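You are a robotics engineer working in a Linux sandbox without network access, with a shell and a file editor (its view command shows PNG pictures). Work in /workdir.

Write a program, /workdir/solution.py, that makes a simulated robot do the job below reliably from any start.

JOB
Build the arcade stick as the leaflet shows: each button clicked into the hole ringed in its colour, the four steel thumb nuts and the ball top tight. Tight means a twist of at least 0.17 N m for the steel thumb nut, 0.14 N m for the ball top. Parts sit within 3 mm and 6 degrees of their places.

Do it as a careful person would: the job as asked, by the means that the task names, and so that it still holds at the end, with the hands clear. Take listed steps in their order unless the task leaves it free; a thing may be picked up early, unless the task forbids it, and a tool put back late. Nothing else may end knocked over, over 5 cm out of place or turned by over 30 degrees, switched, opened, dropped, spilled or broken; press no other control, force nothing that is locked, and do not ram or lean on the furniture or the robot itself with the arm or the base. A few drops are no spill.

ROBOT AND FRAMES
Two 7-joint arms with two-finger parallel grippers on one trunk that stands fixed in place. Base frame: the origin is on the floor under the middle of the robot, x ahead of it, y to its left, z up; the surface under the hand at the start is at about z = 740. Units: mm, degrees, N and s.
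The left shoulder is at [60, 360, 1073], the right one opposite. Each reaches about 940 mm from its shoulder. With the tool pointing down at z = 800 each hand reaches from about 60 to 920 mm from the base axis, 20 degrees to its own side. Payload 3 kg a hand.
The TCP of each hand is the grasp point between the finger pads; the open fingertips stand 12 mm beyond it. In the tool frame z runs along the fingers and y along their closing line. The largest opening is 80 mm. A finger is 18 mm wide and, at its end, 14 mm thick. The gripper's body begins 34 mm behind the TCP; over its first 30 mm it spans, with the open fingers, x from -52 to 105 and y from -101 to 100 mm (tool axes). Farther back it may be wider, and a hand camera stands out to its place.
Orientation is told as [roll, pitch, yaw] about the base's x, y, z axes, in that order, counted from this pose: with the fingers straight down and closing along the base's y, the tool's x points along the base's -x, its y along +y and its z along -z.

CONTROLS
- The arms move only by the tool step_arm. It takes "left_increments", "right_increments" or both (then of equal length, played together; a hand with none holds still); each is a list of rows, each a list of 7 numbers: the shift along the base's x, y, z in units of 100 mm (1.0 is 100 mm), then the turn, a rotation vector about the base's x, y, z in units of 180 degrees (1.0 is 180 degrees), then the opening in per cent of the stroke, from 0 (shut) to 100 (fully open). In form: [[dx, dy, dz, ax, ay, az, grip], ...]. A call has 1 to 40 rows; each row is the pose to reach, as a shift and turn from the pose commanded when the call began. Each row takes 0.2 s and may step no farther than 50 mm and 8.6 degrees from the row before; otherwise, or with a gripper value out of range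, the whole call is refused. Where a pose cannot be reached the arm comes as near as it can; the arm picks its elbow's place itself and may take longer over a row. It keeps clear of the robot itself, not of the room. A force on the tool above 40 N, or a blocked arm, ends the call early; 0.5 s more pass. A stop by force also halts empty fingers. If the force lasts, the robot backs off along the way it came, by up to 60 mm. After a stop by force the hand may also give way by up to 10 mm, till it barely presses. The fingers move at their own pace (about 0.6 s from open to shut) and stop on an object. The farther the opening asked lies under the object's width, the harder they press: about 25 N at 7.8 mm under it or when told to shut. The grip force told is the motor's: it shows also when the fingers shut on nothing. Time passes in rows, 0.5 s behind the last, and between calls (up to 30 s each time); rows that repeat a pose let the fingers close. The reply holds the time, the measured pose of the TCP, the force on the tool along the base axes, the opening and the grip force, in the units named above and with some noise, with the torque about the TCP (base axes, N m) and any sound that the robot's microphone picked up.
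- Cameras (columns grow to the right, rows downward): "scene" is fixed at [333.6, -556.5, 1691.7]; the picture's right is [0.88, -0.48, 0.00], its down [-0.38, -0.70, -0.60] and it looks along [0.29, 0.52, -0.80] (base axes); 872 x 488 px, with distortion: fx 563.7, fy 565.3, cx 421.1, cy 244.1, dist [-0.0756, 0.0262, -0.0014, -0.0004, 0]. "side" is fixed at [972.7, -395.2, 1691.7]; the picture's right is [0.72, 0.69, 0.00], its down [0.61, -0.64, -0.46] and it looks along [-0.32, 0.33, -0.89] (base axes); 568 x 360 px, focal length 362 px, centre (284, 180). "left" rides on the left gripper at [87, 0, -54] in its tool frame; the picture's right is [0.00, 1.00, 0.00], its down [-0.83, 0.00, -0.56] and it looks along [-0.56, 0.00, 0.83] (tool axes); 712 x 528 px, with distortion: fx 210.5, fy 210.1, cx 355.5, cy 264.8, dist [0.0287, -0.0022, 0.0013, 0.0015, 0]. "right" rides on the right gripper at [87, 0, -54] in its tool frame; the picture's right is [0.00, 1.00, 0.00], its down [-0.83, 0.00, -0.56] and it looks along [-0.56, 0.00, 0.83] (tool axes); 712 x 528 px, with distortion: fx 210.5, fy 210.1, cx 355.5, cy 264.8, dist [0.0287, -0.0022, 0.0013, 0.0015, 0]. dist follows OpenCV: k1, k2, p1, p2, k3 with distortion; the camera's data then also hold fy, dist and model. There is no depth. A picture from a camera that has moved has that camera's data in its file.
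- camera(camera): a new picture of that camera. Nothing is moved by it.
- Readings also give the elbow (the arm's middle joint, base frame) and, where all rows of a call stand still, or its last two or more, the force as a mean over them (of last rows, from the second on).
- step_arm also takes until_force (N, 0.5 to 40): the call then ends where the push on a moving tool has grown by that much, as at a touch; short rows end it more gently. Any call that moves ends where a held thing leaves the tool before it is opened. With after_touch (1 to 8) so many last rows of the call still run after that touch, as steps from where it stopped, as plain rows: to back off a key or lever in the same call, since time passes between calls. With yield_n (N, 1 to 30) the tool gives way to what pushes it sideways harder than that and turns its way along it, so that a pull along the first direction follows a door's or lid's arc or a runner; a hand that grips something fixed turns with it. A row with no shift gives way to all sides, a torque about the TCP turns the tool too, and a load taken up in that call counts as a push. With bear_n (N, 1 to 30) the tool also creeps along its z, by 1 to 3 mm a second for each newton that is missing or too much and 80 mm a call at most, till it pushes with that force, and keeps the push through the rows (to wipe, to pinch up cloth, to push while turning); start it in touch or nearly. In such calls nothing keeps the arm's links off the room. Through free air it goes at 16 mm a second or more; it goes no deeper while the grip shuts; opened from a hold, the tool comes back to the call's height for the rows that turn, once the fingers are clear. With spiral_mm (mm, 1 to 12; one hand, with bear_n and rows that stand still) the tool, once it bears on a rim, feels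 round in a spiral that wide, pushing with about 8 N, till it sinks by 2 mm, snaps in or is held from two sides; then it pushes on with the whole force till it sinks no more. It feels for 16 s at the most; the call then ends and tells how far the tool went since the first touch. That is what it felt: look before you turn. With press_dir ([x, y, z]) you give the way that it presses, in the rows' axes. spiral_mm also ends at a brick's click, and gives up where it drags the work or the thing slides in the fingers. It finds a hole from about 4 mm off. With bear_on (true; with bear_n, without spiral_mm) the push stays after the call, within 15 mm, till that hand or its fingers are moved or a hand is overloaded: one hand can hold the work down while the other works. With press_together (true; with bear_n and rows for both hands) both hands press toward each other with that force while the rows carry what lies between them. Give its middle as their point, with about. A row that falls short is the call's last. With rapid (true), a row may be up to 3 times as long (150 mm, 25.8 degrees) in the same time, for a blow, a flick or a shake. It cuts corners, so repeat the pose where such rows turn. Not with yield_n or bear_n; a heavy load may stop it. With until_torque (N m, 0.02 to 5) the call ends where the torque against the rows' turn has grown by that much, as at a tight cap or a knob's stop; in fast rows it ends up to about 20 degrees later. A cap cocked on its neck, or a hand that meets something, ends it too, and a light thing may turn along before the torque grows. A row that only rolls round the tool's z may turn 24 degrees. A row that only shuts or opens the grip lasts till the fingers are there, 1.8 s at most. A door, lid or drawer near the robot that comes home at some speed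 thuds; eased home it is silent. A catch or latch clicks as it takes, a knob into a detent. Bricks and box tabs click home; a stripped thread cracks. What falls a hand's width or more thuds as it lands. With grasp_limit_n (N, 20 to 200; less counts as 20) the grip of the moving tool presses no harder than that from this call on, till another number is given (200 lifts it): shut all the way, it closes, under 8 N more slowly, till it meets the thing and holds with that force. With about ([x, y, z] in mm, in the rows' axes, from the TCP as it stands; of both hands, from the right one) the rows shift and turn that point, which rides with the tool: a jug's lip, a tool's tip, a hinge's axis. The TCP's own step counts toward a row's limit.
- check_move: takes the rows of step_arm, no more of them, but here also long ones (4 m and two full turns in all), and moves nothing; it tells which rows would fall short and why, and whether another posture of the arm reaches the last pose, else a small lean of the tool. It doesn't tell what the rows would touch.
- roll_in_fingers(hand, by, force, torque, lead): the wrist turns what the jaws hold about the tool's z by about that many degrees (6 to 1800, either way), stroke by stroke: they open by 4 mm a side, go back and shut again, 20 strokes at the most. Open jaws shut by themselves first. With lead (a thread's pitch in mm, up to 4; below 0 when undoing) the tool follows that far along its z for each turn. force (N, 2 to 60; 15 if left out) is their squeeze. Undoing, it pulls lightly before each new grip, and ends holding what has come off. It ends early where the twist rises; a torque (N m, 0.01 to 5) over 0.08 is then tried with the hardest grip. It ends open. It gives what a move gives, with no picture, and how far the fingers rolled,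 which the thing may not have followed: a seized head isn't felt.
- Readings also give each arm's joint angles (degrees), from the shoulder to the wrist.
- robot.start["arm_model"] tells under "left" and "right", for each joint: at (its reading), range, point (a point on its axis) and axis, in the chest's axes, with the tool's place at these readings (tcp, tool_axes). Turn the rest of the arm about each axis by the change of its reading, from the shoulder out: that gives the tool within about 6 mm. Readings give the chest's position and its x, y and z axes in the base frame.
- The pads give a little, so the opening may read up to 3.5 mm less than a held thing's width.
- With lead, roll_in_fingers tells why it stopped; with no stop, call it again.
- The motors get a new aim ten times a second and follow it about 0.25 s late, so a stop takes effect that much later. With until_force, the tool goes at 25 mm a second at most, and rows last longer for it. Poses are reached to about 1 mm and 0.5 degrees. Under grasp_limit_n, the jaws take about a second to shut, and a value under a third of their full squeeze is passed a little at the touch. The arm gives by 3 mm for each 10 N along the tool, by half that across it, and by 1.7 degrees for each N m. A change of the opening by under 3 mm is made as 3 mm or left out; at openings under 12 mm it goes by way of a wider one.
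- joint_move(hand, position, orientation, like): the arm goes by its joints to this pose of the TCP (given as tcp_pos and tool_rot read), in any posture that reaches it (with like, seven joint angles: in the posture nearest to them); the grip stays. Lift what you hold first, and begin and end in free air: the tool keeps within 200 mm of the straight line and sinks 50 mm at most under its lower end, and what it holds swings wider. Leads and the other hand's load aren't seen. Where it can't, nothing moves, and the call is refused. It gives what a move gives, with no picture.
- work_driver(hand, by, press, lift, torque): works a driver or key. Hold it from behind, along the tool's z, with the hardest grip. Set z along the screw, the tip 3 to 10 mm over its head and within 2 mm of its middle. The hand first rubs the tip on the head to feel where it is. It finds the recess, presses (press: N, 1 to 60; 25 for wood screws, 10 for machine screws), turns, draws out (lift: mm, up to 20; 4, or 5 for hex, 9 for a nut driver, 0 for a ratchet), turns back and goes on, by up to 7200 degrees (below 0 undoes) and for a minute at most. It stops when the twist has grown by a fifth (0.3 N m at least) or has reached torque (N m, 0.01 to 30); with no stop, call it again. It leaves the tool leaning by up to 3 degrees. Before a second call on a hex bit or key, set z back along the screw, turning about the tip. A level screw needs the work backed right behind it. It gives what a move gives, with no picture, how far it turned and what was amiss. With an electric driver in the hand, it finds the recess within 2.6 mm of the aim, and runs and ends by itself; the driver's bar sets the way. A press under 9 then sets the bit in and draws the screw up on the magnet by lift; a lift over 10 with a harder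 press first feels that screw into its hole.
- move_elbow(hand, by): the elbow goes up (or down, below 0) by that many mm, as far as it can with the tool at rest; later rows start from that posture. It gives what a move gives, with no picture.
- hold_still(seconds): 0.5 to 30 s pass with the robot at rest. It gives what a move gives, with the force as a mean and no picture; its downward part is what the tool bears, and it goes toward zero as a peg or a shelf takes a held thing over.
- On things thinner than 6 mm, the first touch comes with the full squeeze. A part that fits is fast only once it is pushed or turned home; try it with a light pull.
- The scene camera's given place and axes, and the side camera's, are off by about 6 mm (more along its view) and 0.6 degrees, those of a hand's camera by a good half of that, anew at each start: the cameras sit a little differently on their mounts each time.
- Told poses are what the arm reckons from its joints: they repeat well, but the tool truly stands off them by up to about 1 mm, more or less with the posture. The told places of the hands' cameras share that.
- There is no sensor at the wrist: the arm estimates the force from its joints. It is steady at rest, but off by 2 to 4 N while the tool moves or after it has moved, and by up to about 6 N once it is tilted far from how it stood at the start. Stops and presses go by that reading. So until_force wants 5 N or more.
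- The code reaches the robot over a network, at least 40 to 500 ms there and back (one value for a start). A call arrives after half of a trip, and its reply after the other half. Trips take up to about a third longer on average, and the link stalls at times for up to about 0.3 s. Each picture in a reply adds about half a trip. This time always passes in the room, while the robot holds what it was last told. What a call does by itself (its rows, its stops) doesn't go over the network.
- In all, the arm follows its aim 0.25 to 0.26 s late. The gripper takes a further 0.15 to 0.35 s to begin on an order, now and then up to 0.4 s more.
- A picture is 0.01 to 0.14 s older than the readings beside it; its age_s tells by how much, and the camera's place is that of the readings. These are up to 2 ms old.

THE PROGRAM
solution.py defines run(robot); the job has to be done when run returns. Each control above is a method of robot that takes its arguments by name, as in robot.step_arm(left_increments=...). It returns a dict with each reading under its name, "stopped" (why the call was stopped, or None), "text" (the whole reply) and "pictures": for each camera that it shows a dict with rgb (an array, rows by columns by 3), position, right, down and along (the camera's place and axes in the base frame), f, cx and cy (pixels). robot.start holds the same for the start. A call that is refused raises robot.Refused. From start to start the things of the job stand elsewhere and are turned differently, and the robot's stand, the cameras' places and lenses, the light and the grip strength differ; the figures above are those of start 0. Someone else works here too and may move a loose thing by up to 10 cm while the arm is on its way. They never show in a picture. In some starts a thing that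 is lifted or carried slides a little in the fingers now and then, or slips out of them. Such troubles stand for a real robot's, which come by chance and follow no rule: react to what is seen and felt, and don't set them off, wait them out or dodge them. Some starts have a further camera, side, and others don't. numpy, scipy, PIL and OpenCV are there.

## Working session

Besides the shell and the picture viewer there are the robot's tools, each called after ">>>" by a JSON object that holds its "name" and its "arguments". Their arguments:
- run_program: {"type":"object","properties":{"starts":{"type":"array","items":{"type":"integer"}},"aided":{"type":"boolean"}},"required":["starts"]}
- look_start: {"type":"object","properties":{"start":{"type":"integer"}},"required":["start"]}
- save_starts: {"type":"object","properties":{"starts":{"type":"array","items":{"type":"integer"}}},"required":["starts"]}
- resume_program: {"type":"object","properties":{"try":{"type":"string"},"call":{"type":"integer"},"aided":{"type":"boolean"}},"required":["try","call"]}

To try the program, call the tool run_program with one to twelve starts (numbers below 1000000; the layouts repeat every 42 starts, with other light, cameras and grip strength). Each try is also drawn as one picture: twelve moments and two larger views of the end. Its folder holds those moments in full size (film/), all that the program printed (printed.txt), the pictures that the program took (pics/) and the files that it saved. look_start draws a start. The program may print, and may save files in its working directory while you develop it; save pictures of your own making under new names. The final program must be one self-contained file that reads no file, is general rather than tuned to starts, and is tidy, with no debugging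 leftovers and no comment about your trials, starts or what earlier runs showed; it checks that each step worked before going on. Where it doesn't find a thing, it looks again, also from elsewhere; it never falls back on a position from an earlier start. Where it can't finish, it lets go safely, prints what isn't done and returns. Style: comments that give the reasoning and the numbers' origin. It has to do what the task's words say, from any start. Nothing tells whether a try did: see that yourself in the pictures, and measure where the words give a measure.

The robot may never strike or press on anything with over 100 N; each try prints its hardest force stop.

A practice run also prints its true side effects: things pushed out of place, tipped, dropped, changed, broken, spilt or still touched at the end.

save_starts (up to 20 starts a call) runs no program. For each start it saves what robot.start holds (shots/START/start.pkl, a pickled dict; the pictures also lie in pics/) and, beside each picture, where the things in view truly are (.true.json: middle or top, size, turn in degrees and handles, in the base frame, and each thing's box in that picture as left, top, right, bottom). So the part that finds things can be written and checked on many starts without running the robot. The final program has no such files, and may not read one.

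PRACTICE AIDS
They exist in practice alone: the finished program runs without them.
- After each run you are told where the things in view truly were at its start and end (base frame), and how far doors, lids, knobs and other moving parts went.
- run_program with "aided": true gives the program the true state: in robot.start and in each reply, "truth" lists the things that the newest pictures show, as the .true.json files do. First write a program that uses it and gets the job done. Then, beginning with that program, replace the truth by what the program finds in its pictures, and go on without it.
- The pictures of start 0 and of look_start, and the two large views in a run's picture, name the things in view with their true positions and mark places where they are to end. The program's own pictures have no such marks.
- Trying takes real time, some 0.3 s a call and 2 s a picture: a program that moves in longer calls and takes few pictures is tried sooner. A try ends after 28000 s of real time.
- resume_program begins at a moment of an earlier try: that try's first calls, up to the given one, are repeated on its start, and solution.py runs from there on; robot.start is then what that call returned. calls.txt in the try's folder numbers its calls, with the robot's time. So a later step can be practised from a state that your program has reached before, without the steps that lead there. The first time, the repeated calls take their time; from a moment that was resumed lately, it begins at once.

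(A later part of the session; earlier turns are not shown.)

```bash
cd /workdir/dev; cat src/e_arm.py src/f_plan.py
```

```text
# ---------------------------------------------------------------- the arms

class Trouble(Exception):
    """Something did not work out; the text says what was seen or felt."""


class Impasse(Trouble):
    """Another try would not help."""


DOWN = np.diag([-1.0, 1.0, -1.0, 1.0])      # the tool's axes when it points down with yaw 0
REACH = 714.0       # from the shoulder to the wrist, 2 mm short of a stretched arm
LOST = "the held thing left the tool"
YAW_PLAY = 152.0    # the last joint turns 164 degrees either way from its middle


def tool_pose(aim):
    """An aim is x, y, z, the lean about the base's x and y, and a yaw that counts whole turns."""
    return shift(*aim[:3]) @ turn(aim[3], aim[4], 0) @ turn(0, 0, aim[5]) @ DOWN


def raised(pose, height):
    return shift(0, 0, height) @ pose


def at_height(pose, z):
    return raised(pose, z - pose[2, 3])


def is_steep(tool):
    return tilt_of(tool @ DOWN) > 25


def straightened(tool):
    return upright(*tool[:3, 3], yaw_of(tool @ DOWN)) @ DOWN


class Arm:
    def __init__(self, robot, name):
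        self.robot, self.name, self.reply = robot, name, robot.start
        self.side = 1 if name == "left" else -1
        self.shoulder = np.array(robot.start["chest position"]) + [60, 360 * self.side, 0]
        self.aim, self.opening = self.aim_for(self.told()), float(self.read("grip_width"))
        self.mount = self.told_mount = inverse(self.told()) @ camera_pose(robot.start["pictures"][name])
        self.table_tint = None
        self.held = None        # the part in the fingers, with its pose in the tool's frame
        self.held_width = 0.0
        self.heard = ""         # the sounds since this was last cleared

    def read(self, key):
        return np.array(self.reply[f"{self.name}_{key}"], float)

    def told(self):
        pose = shift(*self.read("tcp_pos"))
        pose[:3, :3] = Rotation.from_euler("xyz", self.read("tool_rot"), degrees=True).as_matrix()
        return pose @ DOWN

    @property
    def pose(self):
        return tool_pose(self.aim)

    def to_shoulder(self, pose):
        """From the wrist, across the tool and back along it. The wrist lies 207 behind the TCP and 88 off its axis."""
        x, y, z = (self.shoulder - pose[:3, 3]) @ pose[:3, :3]
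        return math.hypot(x, y) - 88, -z - 207

    def stretch(self, pose):
        return math.hypot(*self.to_shoulder(pose))

    def bend(self, pose):
        """The sixth joint's reading with the elbow up, from the triangle of upper arm (326) and forearm (393)."""
        (across, back), far = self.to_shoulder(pose), min(max(self.stretch(pose), 70), REACH)
        return 78 - math.degrees(math.acos((393 ** 2 + far ** 2 - 326 ** 2) / (2 * 393 * far)) + math.atan2(back, across))

    def twist(self, pose):
        """About how far the last joint is from the middle of its range. The forearm is taken to
        come from the shoulder's side, and to slope down the more the elbow is bent."""
        x, y, _ = (self.shoulder + UP * 2 * max(0, REACH - self.stretch(pose)) - pose[:3, 3]) @ pose[:3, :3]
        return wrap(math.degrees(math.atan2(y, x)) + 45 * self.side)

    def aim_for(self, pose):
        level, (x, y, _) = pose @ DOWN, pose[:3, 3] - self.shoulder
        lean = unit(np.array([-level[1, 2], level[0, 2]])) * tilt_of(level)
        wound = math.degrees(math.atan2(y, x)) - 45 * self.side + self.twist(pose)
        return np.array([*pose[:3, 3], *lean, wound + wrap(yaw_of(level) - wound)])

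    def overreach(self, pose):
        """Below 0 where the arm should get there, and stays clear of where the other one is parked.
        A tool that leans outward straightens the wrist, which then runs into its ends."""
        return max(self.stretch(pose) - REACH, abs(self.twist(pose)) - YAW_PLAY - 8, -250 - pose[1, 3] * self.side,
                   min(tilt_of(pose @ DOWN) - 3, 10 - self.bend(pose)))

    def can_follow(self, poses):
        """Asks the robot, which knows its joints' ends, whether a whole way is in reach."""
        aims = self.rows_to(poses, 40)
        steps = self.steps([(aim, self.opening) for aim in aims[::-1][::1 + len(aims) // 40][::-1]])
        return "every row is in reach" in self.robot.check_move(**steps)["text"]

    def drawn_in(self, pose, reach):
        """The pose, moved back along x until the arm stretches no farther than this."""
        while self.stretch(pose) > reach and pose[0, 3] > 300:
            pose = shift(-4, 0, 0) @ pose
        return pose

    def steps(self, rows):
        back = inverse(self.pose)
        steps = [[*(aim[:3] - self.aim[:3]) / 100, *rotvec_of(tool_pose(aim) @ back) / 180, opening / 0.8]
                 for aim, opening in rows]
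        return {self.name + "_increments": np.array(steps).tolist()}

    def order(self, control, **arguments):
        try:
            self.reply = getattr(self.robot, control)(**arguments)
        except self.robot.Refused as refusal:
            raise Trouble(f"the robot refused: {refusal}") from refusal
        self.heard += f" {self.reply.get('heard', '')}"

    def play(self, rows, **guards):
        """Plays (aim, opening) rows. Gives why they were cut short, or None."""
        for first in range(0, len(rows), 40):
            batch = rows[first:first + 40]
            self.order("step_arm", **self.steps(batch), **guards)
            self.aim, self.opening = batch[-1]
            why = self.reply["stopped"] or ("out of reach" if "out of reach" in self.reply["text"] else "")
            if why:
                self.aim = self.aim_for(self.told())
            if self.held and (LOST in why or self.read("grip_width") < self.held_width / 2):
                name, self.held = self.held.kind.name, None
                raise Trouble(f"the {name} has slipped out of the fingers")
            if why:
                return why
        return None

    def rows_to(self, poses, pace, start=None):
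        """Rows of at most pace mm and 8.4 degrees."""
        rows, start = [], self.aim if start is None else start
        for end in map(self.aim_for, poses):
            way = end - start
            count = math.ceil(max(np.linalg.norm(way[:3]) / pace, (np.linalg.norm(way[3:5]) + abs(way[5])) / 8.4))
            rows += [start + way * (k + 1) / count for k in range(count)]
            start = end
        return rows or [start]

    def move(self, *poses, opening=None, pace=40.0, rest=0):
        """Goes through free air by these poses, and stands still for rest rows."""
        aims = self.rows_to(poses, pace)
        why = self.play([(aim, self.opening if opening is None else opening) for aim in aims + aims[-1:] * rest])
        if why and LOST in why and len(poses) == 1:     # told late, of a part that was let go on purpose
            self.move(*poses, opening=opening, pace=pace, rest=rest)
        elif why:
            raise Trouble(f"the {self.name} arm was stopped on its way: {why}")

    def lift_elbow(self):
        """Near the shoulder the elbow swings aside and stays there, till a joint runs out of range."""
        if 45 < abs(self.read("joint angles")[2]) < 110:
            self.order("move_elbow", hand=self.name, by=200)

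    def is_wound_up(self):
        """Passing its upright, the upper arm may go half round between the first and the third joint."""
        return max(np.abs(self.read("joint angles")[[0, 2]])) > 100

    def unwind(self):
        """Takes the posture nearest to the first one; the hand swings wide, so it needs free air."""
        self.order("joint_move", hand=self.name, position=self.read("tcp_pos").tolist(),
                   orientation=self.read("tool_rot").tolist(), like=list(self.robot.start[f"{self.name}_joint angles"]))
        self.aim = self.aim_for(self.told())

    def settle(self, pose):
        """Goes to a pose and makes up for the last tenths of a millimetre, which friction leaves."""
        self.move(pose, pace=10, rest=1)
        if gap(self.told(), pose) > 0.25:
            self.aim[:2] = self.told()[:2, 3]
            self.move(pose, rest=1)

    def touch(self, pose, force=6.0, pace=1.0):
        """Goes toward a pose till it meets something. Gives how much of the way is left.

        The joints' friction alone sometimes stops it, so a stop counts only when it comes again.
        """
        before = math.inf
        while True:
            why = self.play([(aim, self.opening) for aim in self.rows_to([pose], pace)], until_force=force)
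            left = float((pose[:3, 3] - self.told()[:3, 3]) @ pose[:3, 2])
            if not why or left < 1 or left > before - 0.7:
                return left
            before = left

    def rise(self, z):
        """Goes straight up by feel. Gives False where something holds it back."""
        aims = self.rows_to([self.drawn_in(at_height(self.pose, z), REACH)], 5) if z > self.aim[2] else []
        return "force" not in (self.play([(aim, self.opening) for aim in aims], until_force=15) or "")

    def grip(self, opening, **limit):
        """Moves the fingers alone, and gives the opening that they come to."""
        self.play([(self.aim, opening)] * 4, **limit)
        return float(self.read("grip_width"))

    def feels_twist(self, twist):
        """Has the robot turn what is between the fingers. Gives whether that took this twist."""
        self.order("roll_in_fingers", hand=self.name, by=60, torque=twist, lead=PITCH, force=25)
        self.aim, self.opening = self.aim_for(self.told()), float(self.read("grip_width"))
        return "the twist at the wrist rose" in (self.reply["stopped"] or "")

    def look(self):
        picture = self.robot.camera(camera=self.name)["pictures"][self.name]
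        tool = camera_pose(picture) @ inverse(self.told_mount)
        view = View(picture, tool, self.mount, float(self.read("grip_width")), self.table_tint)
        self.table_tint = view.table_tint
        return view


# ---------------------------------------------------------------- choosing grasps

ANY_YAW = tuple(range(0, 360, 15))
SOME_LEAN = tuple(range(-20, 21, 5))


@dataclasses.dataclass
class Grip:
    """A way to hold a part that lets it be set in."""
    place: tuple            # the TCP in the part's frame
    width: float            # what the shut fingers read
    opening: float          # the opening to go down with, and to let go
    yaws: tuple = ANY_YAW
    leans: tuple = (0,)     # about the closing line, for reach or room

    def hold(self, yaw, lean):
        """The tool in the part's frame. It leans about a point 5 mm up the pads, and rises
        where a finger's corner would come down on what lies under the part."""
        x, y, z = self.place
        angle, floor = math.radians(abs(lean)), min(z - TIP, 3)
        pivot = max(z - TIP + 5, floor + 5 * math.cos(angle) + 9 * math.sin(angle))
        return upright(x, y, pivot, yaw) @ turn(0, lean, 0) @ shift(0, 0, TIP - 5) @ DOWN


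GRIPS = {
    # The board is too thin for a sure hold, so it is taken by its long connector: at the ends, or at the sides.
    BOARD: [Grip((0, -14.5, 15), 43.2, 54, (90, 270), SOME_LEAN), Grip((-5, -12.5, 15), 6.3, 18, (0, 180), SOME_LEAN)],
    LEVER: [Grip((0, 0, 62), 8.8, 26, leans=SOME_LEAN)],
    # The web between two holes at the panel's middle: off its rest, or off the table.
    PANEL: [Grip((0.85, -5.25, z), 20, 32, (58, 238)) for z in (4, 12.6)],
    NUT: [Grip((0, 0, 13.2), 21.3, 32)],
    # Held by its plunger, a button is pushed home by the fingertips on its flange.
    SMALL_BUTTON: [Grip((0, 0, 37), 18, 25)],
    **{kind: [Grip((0, 0, 37), 23.2, 30)] for kind in BUTTONS.values()},
    SLEEVE: [Grip((0, 0, 32), 12.8, 24, leans=SOME_LEAN)],
    WASHER: [Grip((0, 0, 9), 36.4, 48, leans=SOME_LEAN), Grip((0, 0, 12), 36.4, 48)],   # off its peg, or off the table
    BALL: [Grip((0, 0, 19.7), 31.9, 44)],
}

# The gripper's rounded body in four steps, the block on its back, the camera in two, and the wrist.
HAND = [Box(-15, 15, -93, 93, -100, -34), Box(-18, 18, -102, 102, -100, -38), Box(-24, 24, -104, 104, -100, -48),
        Box(-32, 32, -104, 104, -100, -64), Box(-53, 0, -21, 21, -100, -45), Box(74, 98, -16, 16, -100, -49),
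        Box(0, 106, -16, 16, -130, -58), Box(-80, 80, -80, 80, -300, -100)]
LEAST_ROOM = 2.0        # twice the usual error of a found part
MOST_DROP = 4.0         # a part may be let go this far over the table, where the fingertips reach below it
BARRED = 100.0          # a cost that no usable grasp comes near


def skyline(parts):
    """The highest point of these parts over every 2 mm cell: all that a hand from above can meet."""
    points = np.concatenate([carry(part.pose, part.shape.cloud) for part in parts])
    points = points[np.argsort(-points[:, 2])]
    return points[np.unique(np.round(points[:, :2] / 2) @ [1, 10000], return_index=True)[1]]


def corners(tool, boxes):
    return carry(tool, np.concatenate([box.corners for box in boxes]))


def lowest(tool, boxes):
    return corners(tool, boxes)[:, 2].min()


def alike(pose, other):
    return gap(pose, other) < 25 and np.linalg.norm(rotvec_of(inverse(other) @ pose)) < 25


def room(tool, opening, obstacles):
    """The least gap between the gripper and the table or obstacles, up to 25 mm.

    The fingertips may come right down to what lies under them. The body is given 3 mm extra,
    since the things that it passes over are known less well.
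    """
    fingers, local = finger_boxes(opening), carry(inverse(tool), obstacles)
    local = local[(local[:, 2] < TIP + 0.3) & (np.abs(local[:, :2]).max(1) < 131)]
    near = local[(np.abs(local[:, 0]) < 34) & (np.abs(local[:, 1]) < opening / 2 + 52)]
    high = local[local[:, 2] < -6]
    return min(*(box.distance(near).min(initial=25) for box in fingers),
               *(box.distance(high).min(initial=28) - 3 for box in HAND),
               lowest(tool, HAND) - TABLE_Z, 10 * (lowest(tool, fingers) - TABLE_Z + 0.5))


def pinch(cloud, tool):
    """What the fingers get hold of when they shut on a cloud of points with the tool about here.

    Gives the tool centred on it, the width, and a flaw that is 0 for a square hold at the
    pads' middle and 3 or more where the thing might squirt out or be missed.
    """
    local = carry(inverse(tool), cloud)
    swept = local[(np.abs(local[:, 0]) < 10.5) & (local[:, 2] > -6.5) & (local[:, 2] < TIP + 1)]
    sure = swept[(np.abs(swept[:, 0]) < 7.5) & (swept[:, 2] > -3.5) & (swept[:, 2] < TIP - 2.5)]
    if len(sure) < 2 or np.ptp(sure[:, 1]) < 5:
        return tool, 0.0, math.inf
    low, high = sure[:, 1].min(), sure[:, 1].max()
    sides = [sure[np.abs(sure[:, 1] - face) < 1][:, ::2] for face in (low, high)]       # where each pad touches
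    askew = np.linalg.norm(sides[0][:, None] - sides[1], axis=2).min() / (high - low)
    astray = max(np.linalg.norm(side.mean(0) - [0, 3]) for side in sides)
    flaw = 8 * askew + (np.ptp(swept[:, 1]) - (high - low)) + (astray / 5) ** 2
    return tool @ shift(0, (low + high) / 2, 0), high - low, flaw


# Which way is up in the tool's frame, for the leans and rolls with which a part may be put down.
UPS = np.array([turn(roll, 0, 0)[:3, :3] @ turn(0, lean, 0)[:3, :3] @ -UP
                for lean in range(-60, 61, 5) for roll in range(-20, 21, 5)])


def best_lie(shape, hold, opening):
    """How a part that is held so is best laid on the plane z = 0, and at what cost. It should
    stand, or fall on its foot when let go; where the hand can't turn that far, it comes nearer to that."""
    ups = np.vstack([UP, UPS @ hold[:3, :3].T])
    floor = (shape.cloud @ ups.T).min(0)
    body, tips = ((corners(hold, boxes) @ ups.T).min(0) - floor for boxes in (HAND, finger_boxes(opening)))
    tilts, slants = (np.degrees(np.arccos(np.clip(ups @ axis, -1, 1))) for axis in (UP, -hold[:3, 2]))
    costs = (np.where(tilts < shape.steady, 5 * tilts / shape.steady, 10 + tilts / 5) + slants / 20
             + np.maximum(-tips, 0) / 2 + BARRED * ((tips < -MOST_DROP) | (body < 6)))
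    best = costs.argmin()
    return shape.laid(turn(*unit(np.cross(ups[best], UP)) * tilts[best])), costs[best]


@dataclasses.dataclass
class Grasp:
    cost: float
    arm: Arm
    part: Part
    hold: np.ndarray        # the tool in the part's frame
    width: float
    opening: float
    mounts: bool            # a Grip; other grasps only take the part to a better spot
    lie: np.ndarray         # how the part is put down, in the frame of its place
    target: np.ndarray = None

    @property
    def tool(self):
        return self.part.pose @ self.hold

    @property
    def standoff(self):
        """How far back along its z the tool has the fingertips 10 mm clear of the part."""
        local = carry(inverse(self.hold), self.part.shape.cloud)
        return TIP + 10 - local[np.abs(local[:, 0]) < 15, 2].min()


class Planner:
    """Rates ways to take a part by reach and room. shunned: tool poses at which a grasp has failed."""

    def __init__(self, arms, part, others, shunned, way_out=np.eye(4)):
        self.arms, self.part, self.shunned, self.way_out = arms, part, shunned, way_out
        self.obstacles, self.known = skyline(others), {}
        self.nearby = self.obstacles[np.linalg.norm(self.obstacles - part.pose[:3, 3], axis=1) < 220]

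    def cost(self, arm, tool, opening, obstacles):
        """Under BARRED where the pose will do; beyond that it still tells how much is amiss."""
        amiss = arm.overreach(tool)
        if amiss > 12:
            return math.inf
        space, stretch, twist = room(tool, opening, obstacles), arm.stretch(tool), abs(arm.twist(tool))
        amiss = max(amiss, 0) + max(LEAST_ROOM - space, 0)
        return (10 / max(space, LEAST_ROOM) + max(0, stretch - 660) / 30 + 0.3 * (twist / YAW_PLAY) ** 4
                + max(0, twist - 135) / 10 + (BARRED + amiss) * (amiss > 0))

    def rated(self, arm, hold, width, opening, extra, lie=None):
        tool = self.part.pose @ hold
        cost = self.cost(arm, tool, opening, self.nearby) + extra + 3 * sum(alike(tool, bad) for bad in self.shunned)
        if cost < BARRED and gap(self.way_out, np.eye(4)) > 0:
            cost += self.cost(arm, self.way_out @ tool, width + 2, self.nearby)
        return Grasp(cost, arm, self.part, hold, width, opening, lie is None, np.eye(4) if lie is None else lie)

    def grips(self):
        for (rank, grip), arm in itertools.product(enumerate(GRIPS[self.part.kind]), self.arms):
            for yaw, lean in itertools.product(grip.yaws, grip.leans):
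                yield self.rated(arm, grip.hold(yaw, lean), grip.width, grip.opening, rank + abs(lean) / 6)

    def pinches(self):
        """Any hold will do to set a part aside. Holds are drawn at random, and the best are varied.

        A hold is the pads' middle, and the hand's yaw, its lean about the closing line and its roll.
        """
        chance, cloud = np.random.default_rng(len(self.shunned)), carry(self.part.pose, self.part.shape.cloud)
        back, tried = inverse(self.part.pose), []

        def rate(draw):
            tool = upright(*draw[:4]) @ turn(0, draw[4], 0) @ turn(draw[5], 0, 0) @ shift(0, 0, 3) @ DOWN
            arms = [arm for arm in self.arms if arm.overreach(tool) < 30]
            tool, width, flaw = pinch(cloud, tool) if arms else (tool, 0, math.inf)
            if flaw < 8 and width < 68:
                lie, extra = best_lie(self.part.shape, back @ tool, round(width + 9))
                extra += (flaw + BARRED * (flaw > 3) + abs(draw[4]) / 20 + abs(draw[5]) / 6
                          + np.linalg.norm(tool[:2, 3] - cloud[:, :2].mean(0)) / 25)
                tried.extend((self.rated(arm, back @ tool, width - 0.8, round(width + 9), extra, lie), draw) for arm in arms)

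        for _ in range(5000):
            rate(np.array([*chance.choice(cloud) + chance.normal(0, 2, 3), chance.uniform(0, 360),
                           chance.uniform(-50, 55), chance.normal(0, 12)]))
        for scale in (1, 1, 0.7, 0.7, 0.4, 0.4):
            for _, draw in sorted(tried, key=lambda pair: pair[0].cost)[:40] * 6:
                rate(draw + scale * chance.normal(0, [2, 2, 1.5, 6, 5, 4]))
        return [grasp for grasp, _ in tried]

    def errands(self, grasps, places):
        """The best of these grasps, each with the two targets that suit its arm best."""
        for grasp in sorted(grasps, key=lambda grasp: grasp.cost)[:80]:
            # A part that is set aside has to end otherwise than it lay, or nothing is gained.
            targets = [target for target in (place @ grasp.lie for place in places)
                       if grasp.cost < BARRED and (grasp.mounts or not alike(target, self.part.pose))]
            for more, k in sorted((self.end_cost(grasp, target @ grasp.hold), k) for k, target in enumerate(targets))[:2]:
                if more < BARRED:
                    yield dataclasses.replace(grasp, cost=grasp.cost + more, target=targets[k])

    def end_cost(self, grasp, tool):
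        drop = min(MOST_DROP, max(0, TABLE_Z - lowest(tool, finger_boxes(grasp.opening))))
        key = grasp.arm.name, grasp.opening, (np.round(tool, 2) + 0.0).tobytes()
            self.known[key] = self.cost(grasp.arm, raised(tool, drop), grasp.opening, self.obstacles) + drop / 2

    def has_way(self, grasp):
        """Whether the hand also has room on its way down to the part, up with it and down to the target."""
        ways = [grasp.tool @ shift(0, 0, -grasp.standoff * share) for share in (0.5, 1)]
        ways += [raised(end, z) for end in (ways[1], self.way_out @ grasp.tool, grasp.target @ grasp.hold) for z in (12, 25, 50)]
        return all(room(tool, grasp.opening, self.obstacles) >= LEAST_ROOM for tool in ways)
```

```bash
cd /workdir/dev; cat src/g_bench.py
```

```text
# ---------------------------------------------------------------- handling things on the bench

TRAVEL_Z = TABLE_Z + 150    # a carried lever clears the studs, and a carried sleeve the lever
SMALL_PARTS = 35            # none of them stands higher, wherever it has been moved
PEER_Z = TABLE_Z + 110      # the empty fingertips clear the lever's tip by 11 mm

# Where the hands look from, counted from the case: the small parts lie to its right. Each begins
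# over bare table, which gives its camera the tint that all colours are judged against.
LOOKS = {"right": [(-220, -100), (-220, -370), (0, -370), (170, -330), (130, -110), (0, -20)],
         "left": [(-220, 130), (20, 290), (130, 130), (20, 20)]}
SWEEPS = [(-20, -60, 150, 90), (-70, 40, 150, 170), (0, 0, 170, 0)]     # later looks: shift, height and yaw


class Bench:
    """What stands where, and how to see, fetch and put down things without touching others."""

    def __init__(self, robot):
        self.robot = robot
        self.arms = [Arm(robot, "right"), Arm(robot, "left")]
        self.built = []         # the case, and the parts that are in it
        self.fixtures = []      # leaflet, tray and the panel's rest
        self.loose = []
        self.shunned = []       # tool poses at which a grasp has failed
        self.ghosts = []        # findings where the fingers shut on nothing
        self.upset = False      # whether anything may have fallen
        self.bare = None        # the map of bare table
        self.turning_x = math.inf       # up to here a hand may turn freely before the leaflet
        self.at_work = None
        self.sweeps = itertools.cycle(SWEEPS)

    # ------------------------------------------------------------ getting about

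    def park(self, arm):
        self.route(arm, upright(330, 560 * arm.side, TABLE_Z + 340) @ DOWN, 80)
        if arm.is_wound_up():
            arm.unwind()

    def hand_over_to(self, arm):
        """One arm works at a time; the other waits far out on its own side."""
        if self.at_work not in (None, arm):
            self.park(self.at_work)
        self.at_work = arm

    def travel(self, arm, pose, opening=None):
        self.hand_over_to(arm)
        self.route(arm, pose, opening)

    def detour(self, arm, start, goal):
        """Stops before the case that keep a load from being over it, where it could fall in, for longer than need be."""
        case, (first, last) = self.built[0].pose, (arm.aim_for(end) for end in (start, goal))
        ends = carry(inverse(case), [first[:3], last[:3]])
        lane = [np.array([x, -110, ends[0, 2]]) for x in (-170, np.clip(ends[1, 0], -170, 170), 170)]

        def cost(stops):
            points = np.concatenate([np.linspace(*leg, 30) for leg in itertools.pairwise([ends[0], *stops, ends[1]])])
            return np.linalg.norm(np.diff(points, axis=0), axis=1) @ (1 + 4 * np.all(np.abs(points[1:, :2]) < (150, 88), axis=1))

        stops = min((stops for count in range(3) for stops in itertools.permutations(lane, count)), key=cost)
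        gone = np.cumsum(np.linalg.norm(np.diff([ends[0], *stops, ends[1]], axis=0), axis=1))
        return [tool_pose([*carry(case, stop), *(first + (last - first) * far / gone[-1])[3:]]) for stop, far in zip(stops, gone)]

    def way(self, arm, start, goal, laden=False):
        """Up, back from the leaflet and from the end of the reach, across with the hand about upright, out and down."""
        ends = [at_height(end, max(end[2, 3], TRAVEL_Z)) for end in (start, goal)]
        inner = [straightened(end) if is_steep(end) else end for end in ends]
        reach = REACH - (14 if max(tilt_of(end @ DOWN) for end in inner) < 3 else 110)
        inner = [arm.drawn_in(shift(min(0, self.turning_x - end[0, 3]), 0, 0) @ end, reach) for end in inner]
        inner[1:1] = [arm.drawn_in(stop, reach) for stop in self.detour(arm, *inner)] if laden else []
        return [arm.drawn_in(ends[0], REACH), *inner, arm.drawn_in(ends[1], REACH), goal]

    def free_height(self, arm, tool, obstacles):
        """How high the TCP has to be to travel here. A load is kept low, so that it can't fall far."""
        if arm.held is None:
            return TRAVEL_Z
        load = carry(tool @ arm.held.pose, arm.held.shape.cloud)
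        low, high = load.min(0), load.max(0)
        under = np.all((obstacles > low - 15)[:, :2] & (obstacles < high + 15)[:, :2], axis=1)
        z = tool[2, 3] - low[2] + obstacles[under, 2].max(initial=TABLE_Z + SMALL_PARTS) + 10
        while z < TRAVEL_Z and room(at_height(tool, z), arm.held_width + 2, obstacles) < 8:
            z += 8
        return min(z, TRAVEL_Z)

    def route(self, arm, pose, opening):
        obstacles = skyline(self.others(None)) if arm.held else None
        climb = min(25, self.free_height(arm, arm.pose, obstacles) - arm.aim[2])
        if climb > 1:       # gently out from between things, with the fingers as they are
            arm.move(raised(arm.pose, climb), pace=8)
        arm.lift_elbow()
        way = self.way(arm, arm.pose, pose, arm.held is not None)
        if arm.held:
            tools = [at_height(arm.pose, TRAVEL_Z)]
            tools += map(tool_pose, arm.rows_to(way[:-1], 24, arm.aim_for(tools[0])))
            heights = maximum_filter1d([self.free_height(arm, tool, obstacles) for tool in tools], 3)
            way = [*map(at_height, tools, heights), pose]
        arm.move(*way, opening=opening, pace=25 if arm.held else 40, rest=1)

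    def peer(self, arm, tool, z, opening=None):
        """A picture from as nearly over a tool's pose as there is room: the camera rides 87 mm before the TCP."""
        obstacles, way = skyline(self.fixtures), unit(tool[:2, 0])
        for back in (87, 65, 45, 0):
            pose = at_height(shift(*-back * way, 0) @ tool, z)
            if arm.held:
                pose = at_height(pose, max(z, self.free_height(arm, pose, skyline(self.others(None)))))
            if back == 0 or (arm.overreach(pose) < 0 and room(pose, 80, obstacles) > 8):
                self.travel(arm, arm.drawn_in(pose, REACH), opening)
                return arm.look()

    # ------------------------------------------------------------ finding things

    def look_from(self, arm, x, y, height, yaw, opening=79):
        pose = arm.drawn_in(upright(max(x, 370), y, TABLE_Z + height, yaw) @ DOWN, REACH - 14)
        twist = arm.twist(pose)
        self.travel(arm, pose @ turn(0, 0, twist - np.clip(twist, -135, 135)), opening)
        return arm.look()

    def find_case(self):
        views = []
        for y in (-80, 120, -280):
            views += [self.look_from(self.arms[0], x, y, 190, 0) for x in (420, 580)]
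            found = find_parts(views, [CASE])
            if found:
                return found[0]
        raise Trouble("no case is to be seen")

    def survey(self):
        """The first look round: finds the case, trues up both cameras on it and maps the bench."""
        for arm in self.arms:
            self.park(arm)
        case, views = self.find_case(), []
        x, y = case.pose[:2, 3]
        for arm in self.arms:
            openings = itertools.cycle((12, 46, 79))    # the pads tell most when seen at several openings
            level = [self.look_from(arm, x + dx, y + dy, 180, 0, next(openings)) for dx, dy in LOOKS[arm.name]]
            turned = [self.look_from(arm, x + dx, y + dy * arm.side, 140, yaw * arm.side, next(openings))
                      for dx, dy, yaw in ((-30, 40, 50), (-30, 40, -80), (70, 90, -165))]   # the last is over the tray
            arm.mount = calibrate(turned + level, case.pose)
            views += turned + level
        self.built = [examine(CASE, case.pose, views)]
        plan = Plan(views)
        leaflet = find_leaflet(plan, self.built[0])
        if leaflet is None:
            raise Trouble("the leaflet is not to be seen, so the room behind the case is unknown")
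        self.fixtures, self.bare = [leaflet], plan.share((TABLE,), [0]) > 0.5
        self.turning_x = carry(leaflet.pose, [-150, 0, 0])[0] - 45
        self.take_stock(views)
        if self.missing():
            self.search()

    def take_stock(self, views, least=GOOD_SCORE):
        """Forgets the loose parts that these views show to be gone, and adds those that they show."""
        for part in list(self.loose):
            screens, near = self.screens(part), [view for view in views if gap(view.camera, part.pose) < 180]
            if best_views(near, part, screens) and examine(part.kind, part.pose, near, 3, screens).score < GOOD_SCORE / 2:
                self.loose.remove(part)
        kinds = self.missing() + [TRAY] * (not self.known(TRAY))
        for part in find_parts(views, kinds, self.others(None), self.upset, self.ghosts, least):
            (self.fixtures if part.kind is TRAY else self.loose).append(part)

    def missing(self):
        return [kind for kind in KINDS if kind is not TRAY and kind.count > sum(part.kind is kind for part in self.others(None))]

    def seek(self, arm, x, y):
        """Looks from three sides at a place where something may have fallen, and farther if it isn't there."""
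        self.upset = True
        self.take_stock([self.look_from(arm, min(x, self.turning_x), y, 140, yaw * arm.side) for yaw in (60, -45, -150)])
        if self.missing():
            self.search()

    def search(self, least=GOOD_SCORE):
        """Looks over the whole bench anew, from other places and sides each time."""
        (x, y), (dx, dy, height, yaw) = self.built[0].pose[:2, 3], next(self.sweeps)
        self.take_stock([self.look_from(arm, x + u + dx, y + v - dy * arm.side, height, -yaw * arm.side)
                         for arm in self.arms for u, v in LOOKS[arm.name]], least)

    def stock(self, kind):
        """The loose parts of a kind. While there is none it searches, and is content with poorer findings."""
        for least in (GOOD_SCORE, 0.32, 0.26, None):
            parts = [part for part in self.loose if part.kind is kind]
            if parts:
                return parts
            if least:
                self.search(least)
                self.upset = True
        raise Impasse(f"no loose {kind.name} is to be seen")

    def others(self, part):
        return [other for other in self.built + self.fixtures + self.loose if other is not part]

    def screens(self, part):
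        """The things near a part that may hide some of it."""
        return [other for other in self.others(part) if other.kind not in (TRAY, LEAFLET, PANEL_REST)
                and gap(other.pose, part.pose) < 70 + (other.kind.size[0] + part.kind.size[0]) / 2]

    def follow(self, part, views, reach):
        """Brings a loose part's pose up to date from close pictures. Gives whether it is about where it was."""
        seen = examine(part.kind, part.pose, views, reach, self.screens(part))
        if seen.score < min(0.3, 0.55 * part.score):
            self.loose.remove(part)
            self.loose += find_parts(views, [part.kind], self.others(None), ghosts=self.ghosts)
            return False
        moved, part.pose = carry(inverse(part.pose) @ seen.pose, part.shape.cloud) - part.shape.cloud, seen.pose
        return np.linalg.norm(moved, axis=1).max() < 6

    # ------------------------------------------------------------ picking up and putting down

    def best_grasp(self, parts, targets=None, ignored=()):
        """The cheapest grasp that gets one of these parts to one of the targets, or with none to a free spot."""
        errands = []
        for part in parts:
            others = [other for other in self.others(part) if other not in ignored]
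            planner = Planner(self.arms, part, others, self.shunned, self.way_out(part))
            found = (planner.errands(planner.grips(), targets) if targets
                     else planner.errands(planner.pinches(), self.free_places(part)))
            errands += [(grasp, planner) for grasp in found]
        errands.sort(key=lambda pair: pair[0].cost + 0.3 * (pair[0].arm is not self.at_work))
        for count, grasp in enumerate(grasp for grasp, planner in errands if planner.has_way(grasp)):
            arm, end = grasp.arm, raised(grasp.target @ grasp.hold, 4)
            self.hand_over_to(arm)
            if count == 2 or arm.is_wound_up():     # the posture that the arm is in may be what hinders it
                self.park(arm)
            if arm.can_follow(self.way(arm, arm.pose, grasp.tool) + self.way(arm, grasp.tool, end, True)):
                return grasp
        return None

    def free_places(self, part):
        """The roomiest piece of bare table before the case, where both arms reach, at twelve yaws."""
        obstacles, (x, y) = skyline(self.others(part))[::3, :2], self.built[0].pose[:2, 3]
        spots = grid(x + span(-230, -150, 20), span(-200, 200, 20))
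        margin = cv2.distanceTransform(self.bare.astype(np.uint8), cv2.DIST_L2, 3) * CELL
        cells = np.round((spots - [MAP_X[0], MAP_Y[0]]) / CELL).astype(int)
        free = np.minimum(margin[tuple(cells.T)] + 30, [np.linalg.norm(obstacles - spot, axis=1).min() for spot in spots])
        spot = spots[np.argmax(np.minimum(free, 120) - 0.1 * np.abs(spots[:, 1]))]
        return [upright(*spot, TABLE_Z, yaw) for yaw in range(0, 360, 30)]

    def known(self, kind):
        return next((part for part in self.others(None) if part.kind is kind), None)

    def peg(self):
        """The top of the washer's peg. The washer on it shows its place better than the tray does."""
        tray, washer = self.known(TRAY), self.known(WASHER)
        if washer and washer.pose[2, 3] > TABLE_Z + 12:
            return washer.pose[:3, 3] + 6 * UP
        return carry(tray.pose, WASHER_PEG) if tray else np.zeros(3)

    def way_out(self, part):
        """The level shift that draws the board clear of the washer, which a straight lift might fling off."""
        if part.kind is not BOARD:
            return np.eye(4)
        cloud, way = (carry(part.pose, part.shape.cloud) - self.peg())[:, :2], unit((part.pose[:3, 3] - self.peg())[:2])
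        return next(shift(*far * way, 0) for far in itertools.count(0, 6) if np.linalg.norm(cloud + far * way, axis=1).min() > 21)

    def is_wedged(self, part):
        """Whether the peg stands in the board's outline, or so near that the washer is jammed under the connector."""
        x, y, z = carry(inverse(part.pose), self.peg())
        return part.kind is BOARD and abs(x) < 42 and -29 < y < 20 and 3 < z < 11

    def next_grasp(self, kind, targets):
        """A grasp that mounts a part; else one that sets it aside, or first what is in its way."""
        parts = self.stock(kind)
        # One that has toppled or lies on the case comes first: it might roll off, or be in the way.
        parts = [part for part in parts if tilt_of(part.pose) > 10 or self.built[0].covers(part.middle)] or parts
        grasp = self.best_grasp(parts, targets)
        for part in parts:
            grasp = grasp or self.best_grasp([part])
        if grasp is None:
            wish = self.best_grasp(parts[:1], ignored=self.loose)
            if wish:
                grasp = self.best_grasp([min((other for other in self.loose if other is not wish.part),
                                             key=lambda other: room(wish.tool, wish.opening, skyline([other])))])
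        if grasp is None:
            self.loose = [part for part in self.loose if part not in parts]     # it may have been seen wrongly
            raise Trouble(f"there is no way to grasp the {kind.name}")
        return grasp

    def fetch(self, kind, targets):
        """Takes up a part so that it can be set in at one of the targets. Gives the grasp."""
        for _ in range(8):
            grasp = self.next_grasp(kind, targets)
            if self.pick(grasp):
                if grasp.mounts:
                    return grasp
                self.put_down(grasp.arm, grasp.target @ grasp.hold, grasp.opening)
        raise Trouble(f"the {kind.name} can't be got into a good grip")

    def pick(self, grasp):
        """Gives False, with the hand empty, where the part isn't as the grasp was planned for."""
        arm, part, planned = grasp.arm, grasp.part, grasp.tool
        views = [self.peer(arm, straightened(planned) if is_steep(planned) else planned, PEER_Z, grasp.opening)]
        if not self.follow(part, views, 8):
            return False
        # The second picture, from just over the part, crosses the first and so fixes its height too.
        standoff = shift(0, 0, -grasp.standoff)
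        over = shift(*grasp.tool[:3, 3] - planned[:3, 3]) @ planned @ standoff
        arm.move(arm.drawn_in(at_height(over, max(PEER_Z, over[2, 3])), REACH), over, pace=20, rest=2)
        views.append(arm.look())
        if not self.follow(part, views, 2):
            return False
        if self.is_wedged(part):
            raise Impasse("the board is jammed with the washer on its peg, and must not be forced")
        # A pinch keeps the slant that was checked for room; a grip has to match the part's.
        tool = grasp.tool if grasp.mounts else shift(*grasp.tool[:3, 3] - planned[:3, 3]) @ planned
        width = self.clasp(grasp, tool)
        self.loose.remove(part)
        view = arm.look()
        arm.held, arm.held_width = Part(part.kind, inverse(view.tool) @ part.pose), width
        if grasp.mounts:
            arm.held.pose[1, 3] = inverse(grasp.hold)[1, 3]     # the fingers have drawn it to their middle
            self.fit_held(arm, view, (1, 0.4, 0.1, 0.1, 0.1, 2 if part.kind.size[1] else 0), 6 if part.kind is PANEL else 3)
        if gap(self.way_out(part), np.eye(4)) > 0:
            arm.move(raised(self.way_out(part) @ arm.pose, 1), pace=3)
        return True

    def clasp(self, grasp, tool):
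        """Goes the last stretch along the fingers and shuts them. Gives their width."""
        arm, name = grasp.arm, grasp.part.kind.name
        self.shunned.append(tool)
        arm.settle(tool @ shift(0, 0, -grasp.standoff))
        if arm.touch(tool, pace=2) > 3:
            raise Trouble(f"the fingers met something on their way down to the {name}")
        width = arm.grip(0)
        if width < 1:
            self.loose.remove(grasp.part)
            self.ghosts.append(grasp.part)
        if abs(width - grasp.width) > (2 if grasp.mounts else 3.5):
            raise Trouble(f"the fingers read {width:.1f} mm on the {name}")
        self.shunned.pop()
        return width

    def fit_held(self, arm, view, spread, reach=3):
        held = arm.held
        held.pose, held.score = fit(held.shape, held.pose, [view.from_tool()], spread, reach)

    def let_go(self, arm, opening):
        part, arm.held = Part(arm.held.kind, arm.told() @ arm.held.pose), None
        arm.move(at_height(arm.pose, arm.told()[2, 3] + 0.5), opening=opening, rest=3)
        return part

    def put_down(self, arm, tool, opening, foot=TABLE_Z):
        self.travel(arm, raised(tool, 45))
        arm.move(raised(tool, 16), pace=8)
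        arm.touch(raised(tool, -8))
        part = self.let_go(arm, opening)
        if tilt_of(part.pose) < 15:
            self.loose.append(Part(part.kind, upright(*part.pose[:2, 3], foot, yaw_of(part.pose))))
        elif part.kind is BALL:
            self.loose.append(part)
        else:
            self.seek(arm, *part.middle[:2])

    def back_out(self, arm):
        """Rises over everything before it goes anywhere: what it holds may be on the shaft. Where that is caught, it lets go."""
        for _ in range(2):
            if arm.held is None:
                arm.grip(min(80, max(arm.opening, float(arm.read("grip_width")) + 8)))
            if arm.rise(TRAVEL_Z):
                return
            arm.held = None
        raise Impasse(f"the {arm.name} hand is caught")

    def unload(self, arm):
        """Empties the hand without harm: the panel goes back on its rest, anything else to a free spot."""
        self.back_out(arm)
        rest = self.known(PANEL_REST)
        if arm.held is None:
            return
        if arm.held.kind is PANEL and rest:
            self.put_down(arm, rest.pose @ inverse(arm.held.pose), arm.held_width + 10, rest.pose[2, 3])
        else:
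            hold, opening = inverse(arm.held.pose), round(arm.held_width + 10)
            lie, _ = best_lie(arm.held.shape, hold, opening)
            tools = [place @ lie @ hold for place in self.free_places(arm.held)]
            self.put_down(arm, min(tools, key=lambda tool: abs(arm.twist(tool))), opening)
```

```bash
cd /workdir/dev; cat src/h_job.py; ps aux | grep rp.py | head; cat /tmp/a.txt
```

```text
# ---------------------------------------------------------------- the job

PANEL_Z = RIM_Z + PANEL_TOP
LEVER_Z = 6.0
TIP_Z = LEVER_Z + SHAFT_TOP
HOVER = 20.0        # from this high a held part doesn't hide its place from the camera
STROKE = 13 * 23    # degrees, in rows of 23: what the wrist can turn with some range to spare

# Where to try next when a part lands on an edge: the middle, then two rings round it.
FEELING = [(0.0, 0.0)] + [(radius * math.cos(angle), radius * math.sin(angle)) for radius, count in ((0.8, 6), (1.6, 10))
                          for angle in np.arange(count) * 2 * math.pi / count]


@dataclasses.dataclass(eq=False)
class Seat:
    """A part's place, in the case's frame."""
    kind: Kind
    place: tuple
    entry: float            # height over the seat at which the part may first touch something
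    halt: float = 0.0       # height at which lowering ends: on a thread or on catches, or to let the part fall
    yaws: tuple = ANY_YAW   # the turns that are as good
    twist: float = 0.0      # what it is screwed down with
    squeeze: float = 200.0  # the grip's limit for that, at which the fingers slip before the thread suffers


class Job(Bench):
    def __init__(self, robot):
        super().__init__(robot)
        self.rings = {}
        self.doubts = []        # what was done, but could not be checked

    def locate(self, view, arm):
        """Fits the case, or the panel once that covers it, and moves all that is built with it."""
        base = next((part for part in self.built if part.kind is PANEL), self.built[0])
        screens = [part for part in self.built if part.kind not in (CASE, PANEL)]
        if arm.held:
            screens.append(Part(arm.held.kind, view.tool @ arm.held.pose))
        pose = slide(base.shape, base.pose, [view], 6, screens)
        pose, found = fit(base.shape, pose, [view], (2, 2, 1, 0, 0, 1), 4, screens)
        if found < 0.5:
            raise Trouble(f"the {base.kind.name} is not where it was")
        moved = upright(*pose[:3, 3], yaw_of(pose)) @ inverse(base.pose)
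        for part in self.built:
            part.pose = moved @ part.pose

    def seat_pose(self, seat, yaw):
        pose = self.built[0].pose @ upright(*seat.place, yaw)
        if seat.place[:2] == LEVER_HOLE and seat.kind is not LEVER:
            pose[:2, 3] = self.known(LEVER).pose[:2, 3]
        return pose

    def locate_shaft(self, view, arm):
        """The lever has some play in the case, so its shaft is sighted by itself."""
        lever = self.known(LEVER)
        screens = [part for part in self.built if part.kind not in (CASE, LEVER)]
        screens.append(Part(arm.held.kind, view.tool @ arm.held.pose))
        lever.pose, _ = fit(lever.shape, lever.pose, [view], (1.5, 1.5, 0, 0, 0, 0), 3, screens)

    def mount(self, seat):
        """Fetches a part, sets it in at its seat and checks that it is there."""
        fall = seat.halt if seat.kind is WASHER else 0
        grasp = self.fetch(seat.kind, [raised(self.seat_pose(seat, yaw), fall) for yaw in seat.yaws])
        arm, yaw = grasp.arm, yaw_of(inverse(self.built[0].pose) @ grasp.target)
        if seat.kind is PANEL and not self.known(PANEL_REST):
            self.fixtures.append(Part(PANEL_REST, grasp.part.pose))
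        if seat.twist:      # begin with the wrist wound back as far as it goes
            yaw += YAW_PLAY - 2 - arm.twist(grasp.target @ grasp.hold)

        def home():
            return self.seat_pose(seat, yaw) @ inverse(arm.held.pose)

        on_shaft = seat.kind in (SLEEVE, WASHER, BALL)
        if seat.kind is not PANEL:      # the panel hides the case, which was located just before
            view = self.peer(arm, home(), PEER_Z - 15)
            self.check_held(arm, view)
            self.locate(view, arm)
            if on_shaft:
                self.locate_shaft(view, arm)
        self.travel(arm, raised(home(), seat.entry + HOVER))
        view = arm.look()
        self.check_held(arm, view)
        if on_shaft:
            self.locate_shaft(view, arm)
        arm.heard = ""
        if seat.twist:
            self.start_thread(arm, seat, home())
            self.screw(arm, seat)
        else:
            self.lower(arm, seat, home())
            if seat.kind.name.endswith("button"):
                self.click(arm, home())
            self.let_go(arm, grasp.opening)
        self.built.append(Part(seat.kind, self.seat_pose(seat, yaw)))
        self.check_seated(arm)

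    def check_held(self, arm, view):
        """Measures how far the held part has slid down; a thin plate may also tip between the pads."""
        held, flat = arm.held, arm.held.kind in (PANEL, BOARD, WASHER)
        spread, reach = ((0.3, 0.2, 2, 2, 2, 0.5), 6) if flat else ((0.05, 0.05, 1, 0, 0, 0), 2.5)
        tries = [fit(held.shape, shift(*-slid * view.tool[2, :3]) @ held.pose, [view.from_tool()], spread, reach)
                 for slid in np.arange(0, 9, 1.5)]
        pose, score = max(tries, key=lambda pair: pair[1] - 0.03 * np.linalg.norm((pair[0] - held.pose)[:3, 3]))
        if score < 0.35:
            raise Trouble(f"the {held.kind.name} has shifted in the fingers")
        held.pose, held.score = pose, score

    def lower(self, arm, seat, home):
        """Lets the held part down to where it halts, and feels round where it lands on an edge."""
        height, enough = seat.entry + 2, seat.halt + min(5, (seat.entry - seat.halt) / 2)
        end = seat.halt - (0 if seat.kind is WASHER else 4)
        for x, y in FEELING:
            tool = home @ shift(x, y, 0)
            arm.move(at_height(arm.pose, home[2, 3] + height + 2), pace=8)
            arm.settle(raised(tool, height + 2))
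            height = end + arm.touch(raised(tool, end), pace=1 if height - end < 16 else 2)
            if height < enough:
                return
        raise Trouble(f"the {seat.kind.name} does not go in")

    def click(self, arm, home):
        """Pushes a button home. Its catches take at about 10 N, so the touch before may have done it."""
        for force in (18, 28):
            arm.play([(aim, 0) for aim in arm.rows_to([at_height(arm.pose, home[2, 3] - 12)], 1.5)], until_force=force)
            if "snap" in arm.heard:
                return
        raise Trouble("no click was heard")

    def start_thread(self, arm, seat, home):
        """Sets the held part on its thread under a light push, which is 2.5 mm of the arm's give, and
        stirs it in a small circle. The chamfers draw it in from some 3 mm off."""
        pushed = raised(home, seat.halt - 2.5)
        arm.move(raised(home, seat.entry + 4), pace=8)
        arm.settle(raised(home, seat.entry + 1.5))
        aims = arm.rows_to([pushed, *(pushed @ shift(x, y, 0) for x, y in FEELING[1:7]), pushed], 1)
        if arm.play([(aim, 0) for aim in aims + aims[-1:] * 2]):        # the jolt as it takes may stop the arm
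            arm.play([(aim, 0) for aim in arm.rows_to([at_height(arm.pose, pushed[2, 3])], 1)])

    def screw(self, arm, seat):
        """Turns the part about its own axis, stroke by stroke, till the fingers slip on it."""
        start, hold, wide = arm.told() @ arm.held.pose, inverse(arm.held.pose), arm.held_width + 10
        first, arm.held = arm.aim_for(arm.told()), None
        strokes = math.ceil((seat.halt / PITCH + 0.5) * 360 / STROKE)

        def swing(end, stroke, opening, pause=None):
            """Rolls to an angle of the stroke, and follows the thread but for its last millimetre, which keeps
            the fingertips off the panel. First it may stand for 3 rows with another opening."""
            begin, depth = (first - arm.aim)[[5, 2]]
            way = np.linspace((begin, depth), (end, min(stroke * STROKE / 360 * PITCH, seat.halt - 1)),
                              math.ceil(abs(end - begin) / 23.01) + 1)
            aims = [arm.aim_for(raised(start @ turn(0, 0, -angle), -down) @ hold) for angle, down in way]
            arm.play(([(aims[0], pause)] * 3 if pause else [(aims[0], opening)]) + [(aim, opening) for aim in aims[1:]])

        def take_anew(stroke):
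            swing(0, stroke, wide, wide)
            if abs(arm.grip(0, grasp_limit_n=seat.squeeze) - arm.held_width) > 2.5:
                raise Trouble(f"the {seat.kind.name} has come off its thread")

        for stroke in range(strokes):
            swing(STROKE, stroke + 1, 0)
            take_anew(stroke + 1)
        for _ in range(3):
            # Fingers that shut while they turn bite harder than sliding ones: a weak grip needs that.
            if seat.kind is NUT and arm.read("finger_force") < 33:
                for blow in range(9):
                    swing((blow % 3 + 1) * STROKE / 3, strokes, 0, wide - 4)
                    if blow % 3 == 2:
                        take_anew(strokes)
            if arm.feels_twist(seat.twist):
                return
            take_anew(strokes)
            swing(STROKE, strokes, 0)
            take_anew(strokes)
        self.doubts.append(f"a {seat.kind.name} is screwed down, but its twist could not be felt")
        arm.grip(wide)

    def shows_seated(self, view, part):
        """Whether a part's edges are seen within 3 mm and 6 degrees of its place."""
        screens = [other for other in self.built if other is not part]
        pose, found = fit(part.shape, part.pose, [view], (2, 2, 0.3, 0, 0, 3 if part.kind.size[1] else 0), 5, screens)
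        return found > 0.3 and gap(pose, part.pose) < 3 and abs(yaw_of(inverse(part.pose) @ pose)) < 6

    def check_seated(self, arm):
        """Looks at the part that was just set in. If it isn't seen there, it may have fallen off."""
        part, tool = self.built[-1], arm.pose
        for height in (10, 35):
            view = self.peer(arm, tool, PEER_Z + height)
            self.locate(view, arm)
            if self.shows_seated(view, part):
                return
        self.built.remove(part)
        self.seek(arm, *part.pose[:2, 3])
        if part.kind not in self.missing():
            raise Trouble(f"the {part.kind.name} has not stayed in its place")
        self.built.append(part)
        self.doubts.append(f"a {part.kind.name} was felt to go in, but is not clearly seen in its place")

    def read_rings(self):
        """Which colour rings which big hole; the kit has two buttons of each."""
        arm, panel = self.at_work, self.known(PANEL)
        view = self.look_from(arm, *carry(panel.pose, [40, 0, 0])[:2] + [60, 0], 130, 0)
        self.locate(view, arm)
        seen = [view.colours_at(carry(panel.pose, circle(x, y, PANEL_TOP, 16.5)[0])) for x, y in BIG_HOLES]
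        colours = 2 * list(BUTTONS)
        _, picks = linear_sum_assignment([[-np.mean(ring == colour) for colour in colours] for ring in seen])
        self.rings = {hole: BUTTONS[colours[pick]] for hole, pick in zip(BIG_HOLES, picks)}

    def stand_ball(self):
        """A ball that has rolled may have its hole anywhere. It is turned between picking and putting down till it
        stands on its flat. While no hole is seen that is somewhere underneath, and any quarter turn brings it out."""
        sighted = False
        for _ in range(8):
            ball = self.stock(BALL)[0]
            if sighted and tilt_of(ball.pose) < 1:
                return
            ball.pose = ball.pose if sighted else rolled(ball, 0, 90)
            grasp = self.best_grasp([ball])
            if grasp is None:
                break
            if not self.pick(grasp):
                sighted = False
                continue
            self.put_down(grasp.arm, grasp.target @ grasp.hold, grasp.opening)
            ball, arm = self.loose[-1], grasp.arm
            views = [self.look_from(arm, *ball.middle[:2], 62, yaw * arm.side, 46) for yaw in (45, -45, -135, -225)]
            sighted &= self.follow(ball, views, 20)     # off its flat it may roll on
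            ball = self.stock(BALL)[0]
            pose = find_hole(ball, views)
            if pose is not None:
                ball.pose, sighted = pose, True
        raise Trouble("it can't be stood on its flat")

    def recover(self):
        """Empties the hand, and finds again what has fallen or was moved."""
        arm, place = self.at_work, self.at_work.told()[:2, 3]
        self.unload(arm)
        self.seek(arm, *place)

    def insist(self, seat):
        """Mounts a part; after a trouble it tidies up and tries again."""
        for attempt in range(6):
            try:
                if attempt:
                    self.recover()
                    if seat.kind is BALL:
                        self.stand_ball()
                return self.mount(seat)
            except Impasse:
                raise
            except (Trouble, ValueError) as trouble:    # a fit to next to no edges has no solution
                print(f"{seat.kind.name}: {trouble}")
        raise Trouble(f"the {seat.kind.name} could not be set in")

    def build(self):
        self.survey()
        self.insist(Seat(BOARD, (45, -5, 14), 6, yaws=(0,)))
        self.insist(Seat(LEVER, (*LEVER_HOLE, LEVER_Z), 10, yaws=(0, 90, 180, 270)))
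        self.insist(Seat(PANEL, (0, 0, RIM_Z), STUD_TOP - RIM_Z, yaws=(0,)))
        self.read_rings()
        for stud in STUDS:
            self.insist(Seat(NUT, (*stud, PANEL_Z), STUD_TOP - PANEL_Z, 6.1, twist=0.18))
        for hole in BIG_HOLES + SMALL_HOLES:
            self.insist(Seat(self.rings.get(hole, SMALL_BUTTON), (*hole, PANEL_Z - 22.6), 22, 2))
        self.insist(Seat(SLEEVE, (*LEVER_HOLE, 43.6), TIP_Z - 43.6))
        self.insist(Seat(WASHER, (*LEVER_HOLE, PANEL_Z), TIP_Z - PANEL_Z, 4))
        self.insist(Seat(BALL, (*LEVER_HOLE, TIP_Z - 8), 8, 6.5, twist=0.16, squeeze=25))

    def withdraw(self):
        """Ends with empty hands, out of the way."""
        for step in (self.unload, self.park) if self.at_work else ():
            try:
                step(self.at_work)
            except Trouble as trouble:
                print(f"While withdrawing: {trouble}")
                if isinstance(trouble, Impasse):
                    return

    def undone(self):
        counts = {kind: kind.count - sum(part.kind is kind for part in self.built) for kind in KINDS if kind not in (CASE, TRAY)}
        return [f"{count} x {kind.name}" for kind, count in counts.items() if count]


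def run(robot):
    job = Job(robot)
    try:
        job.build()
    except Exception as trouble:    # whatever it was, the hand still has to let go
        print(f"Stopped: {trouble}.")
    job.withdraw()
    for doubt in job.doubts:
        print(f"Not sure: {doubt}.")
    print(f"Not done, still to be set in: {', '.join(job.undone())}." if job.undone() else "The arcade stick is built.")
agent    14098  0.0  0.0   7696  3216 ?        S    02:33   0:00 timeout 500 python3 rp.py 074_start3002 70
agent    14216  0.0  0.0   4320  2688 ?        S    02:34   0:00 grep rp.py
```

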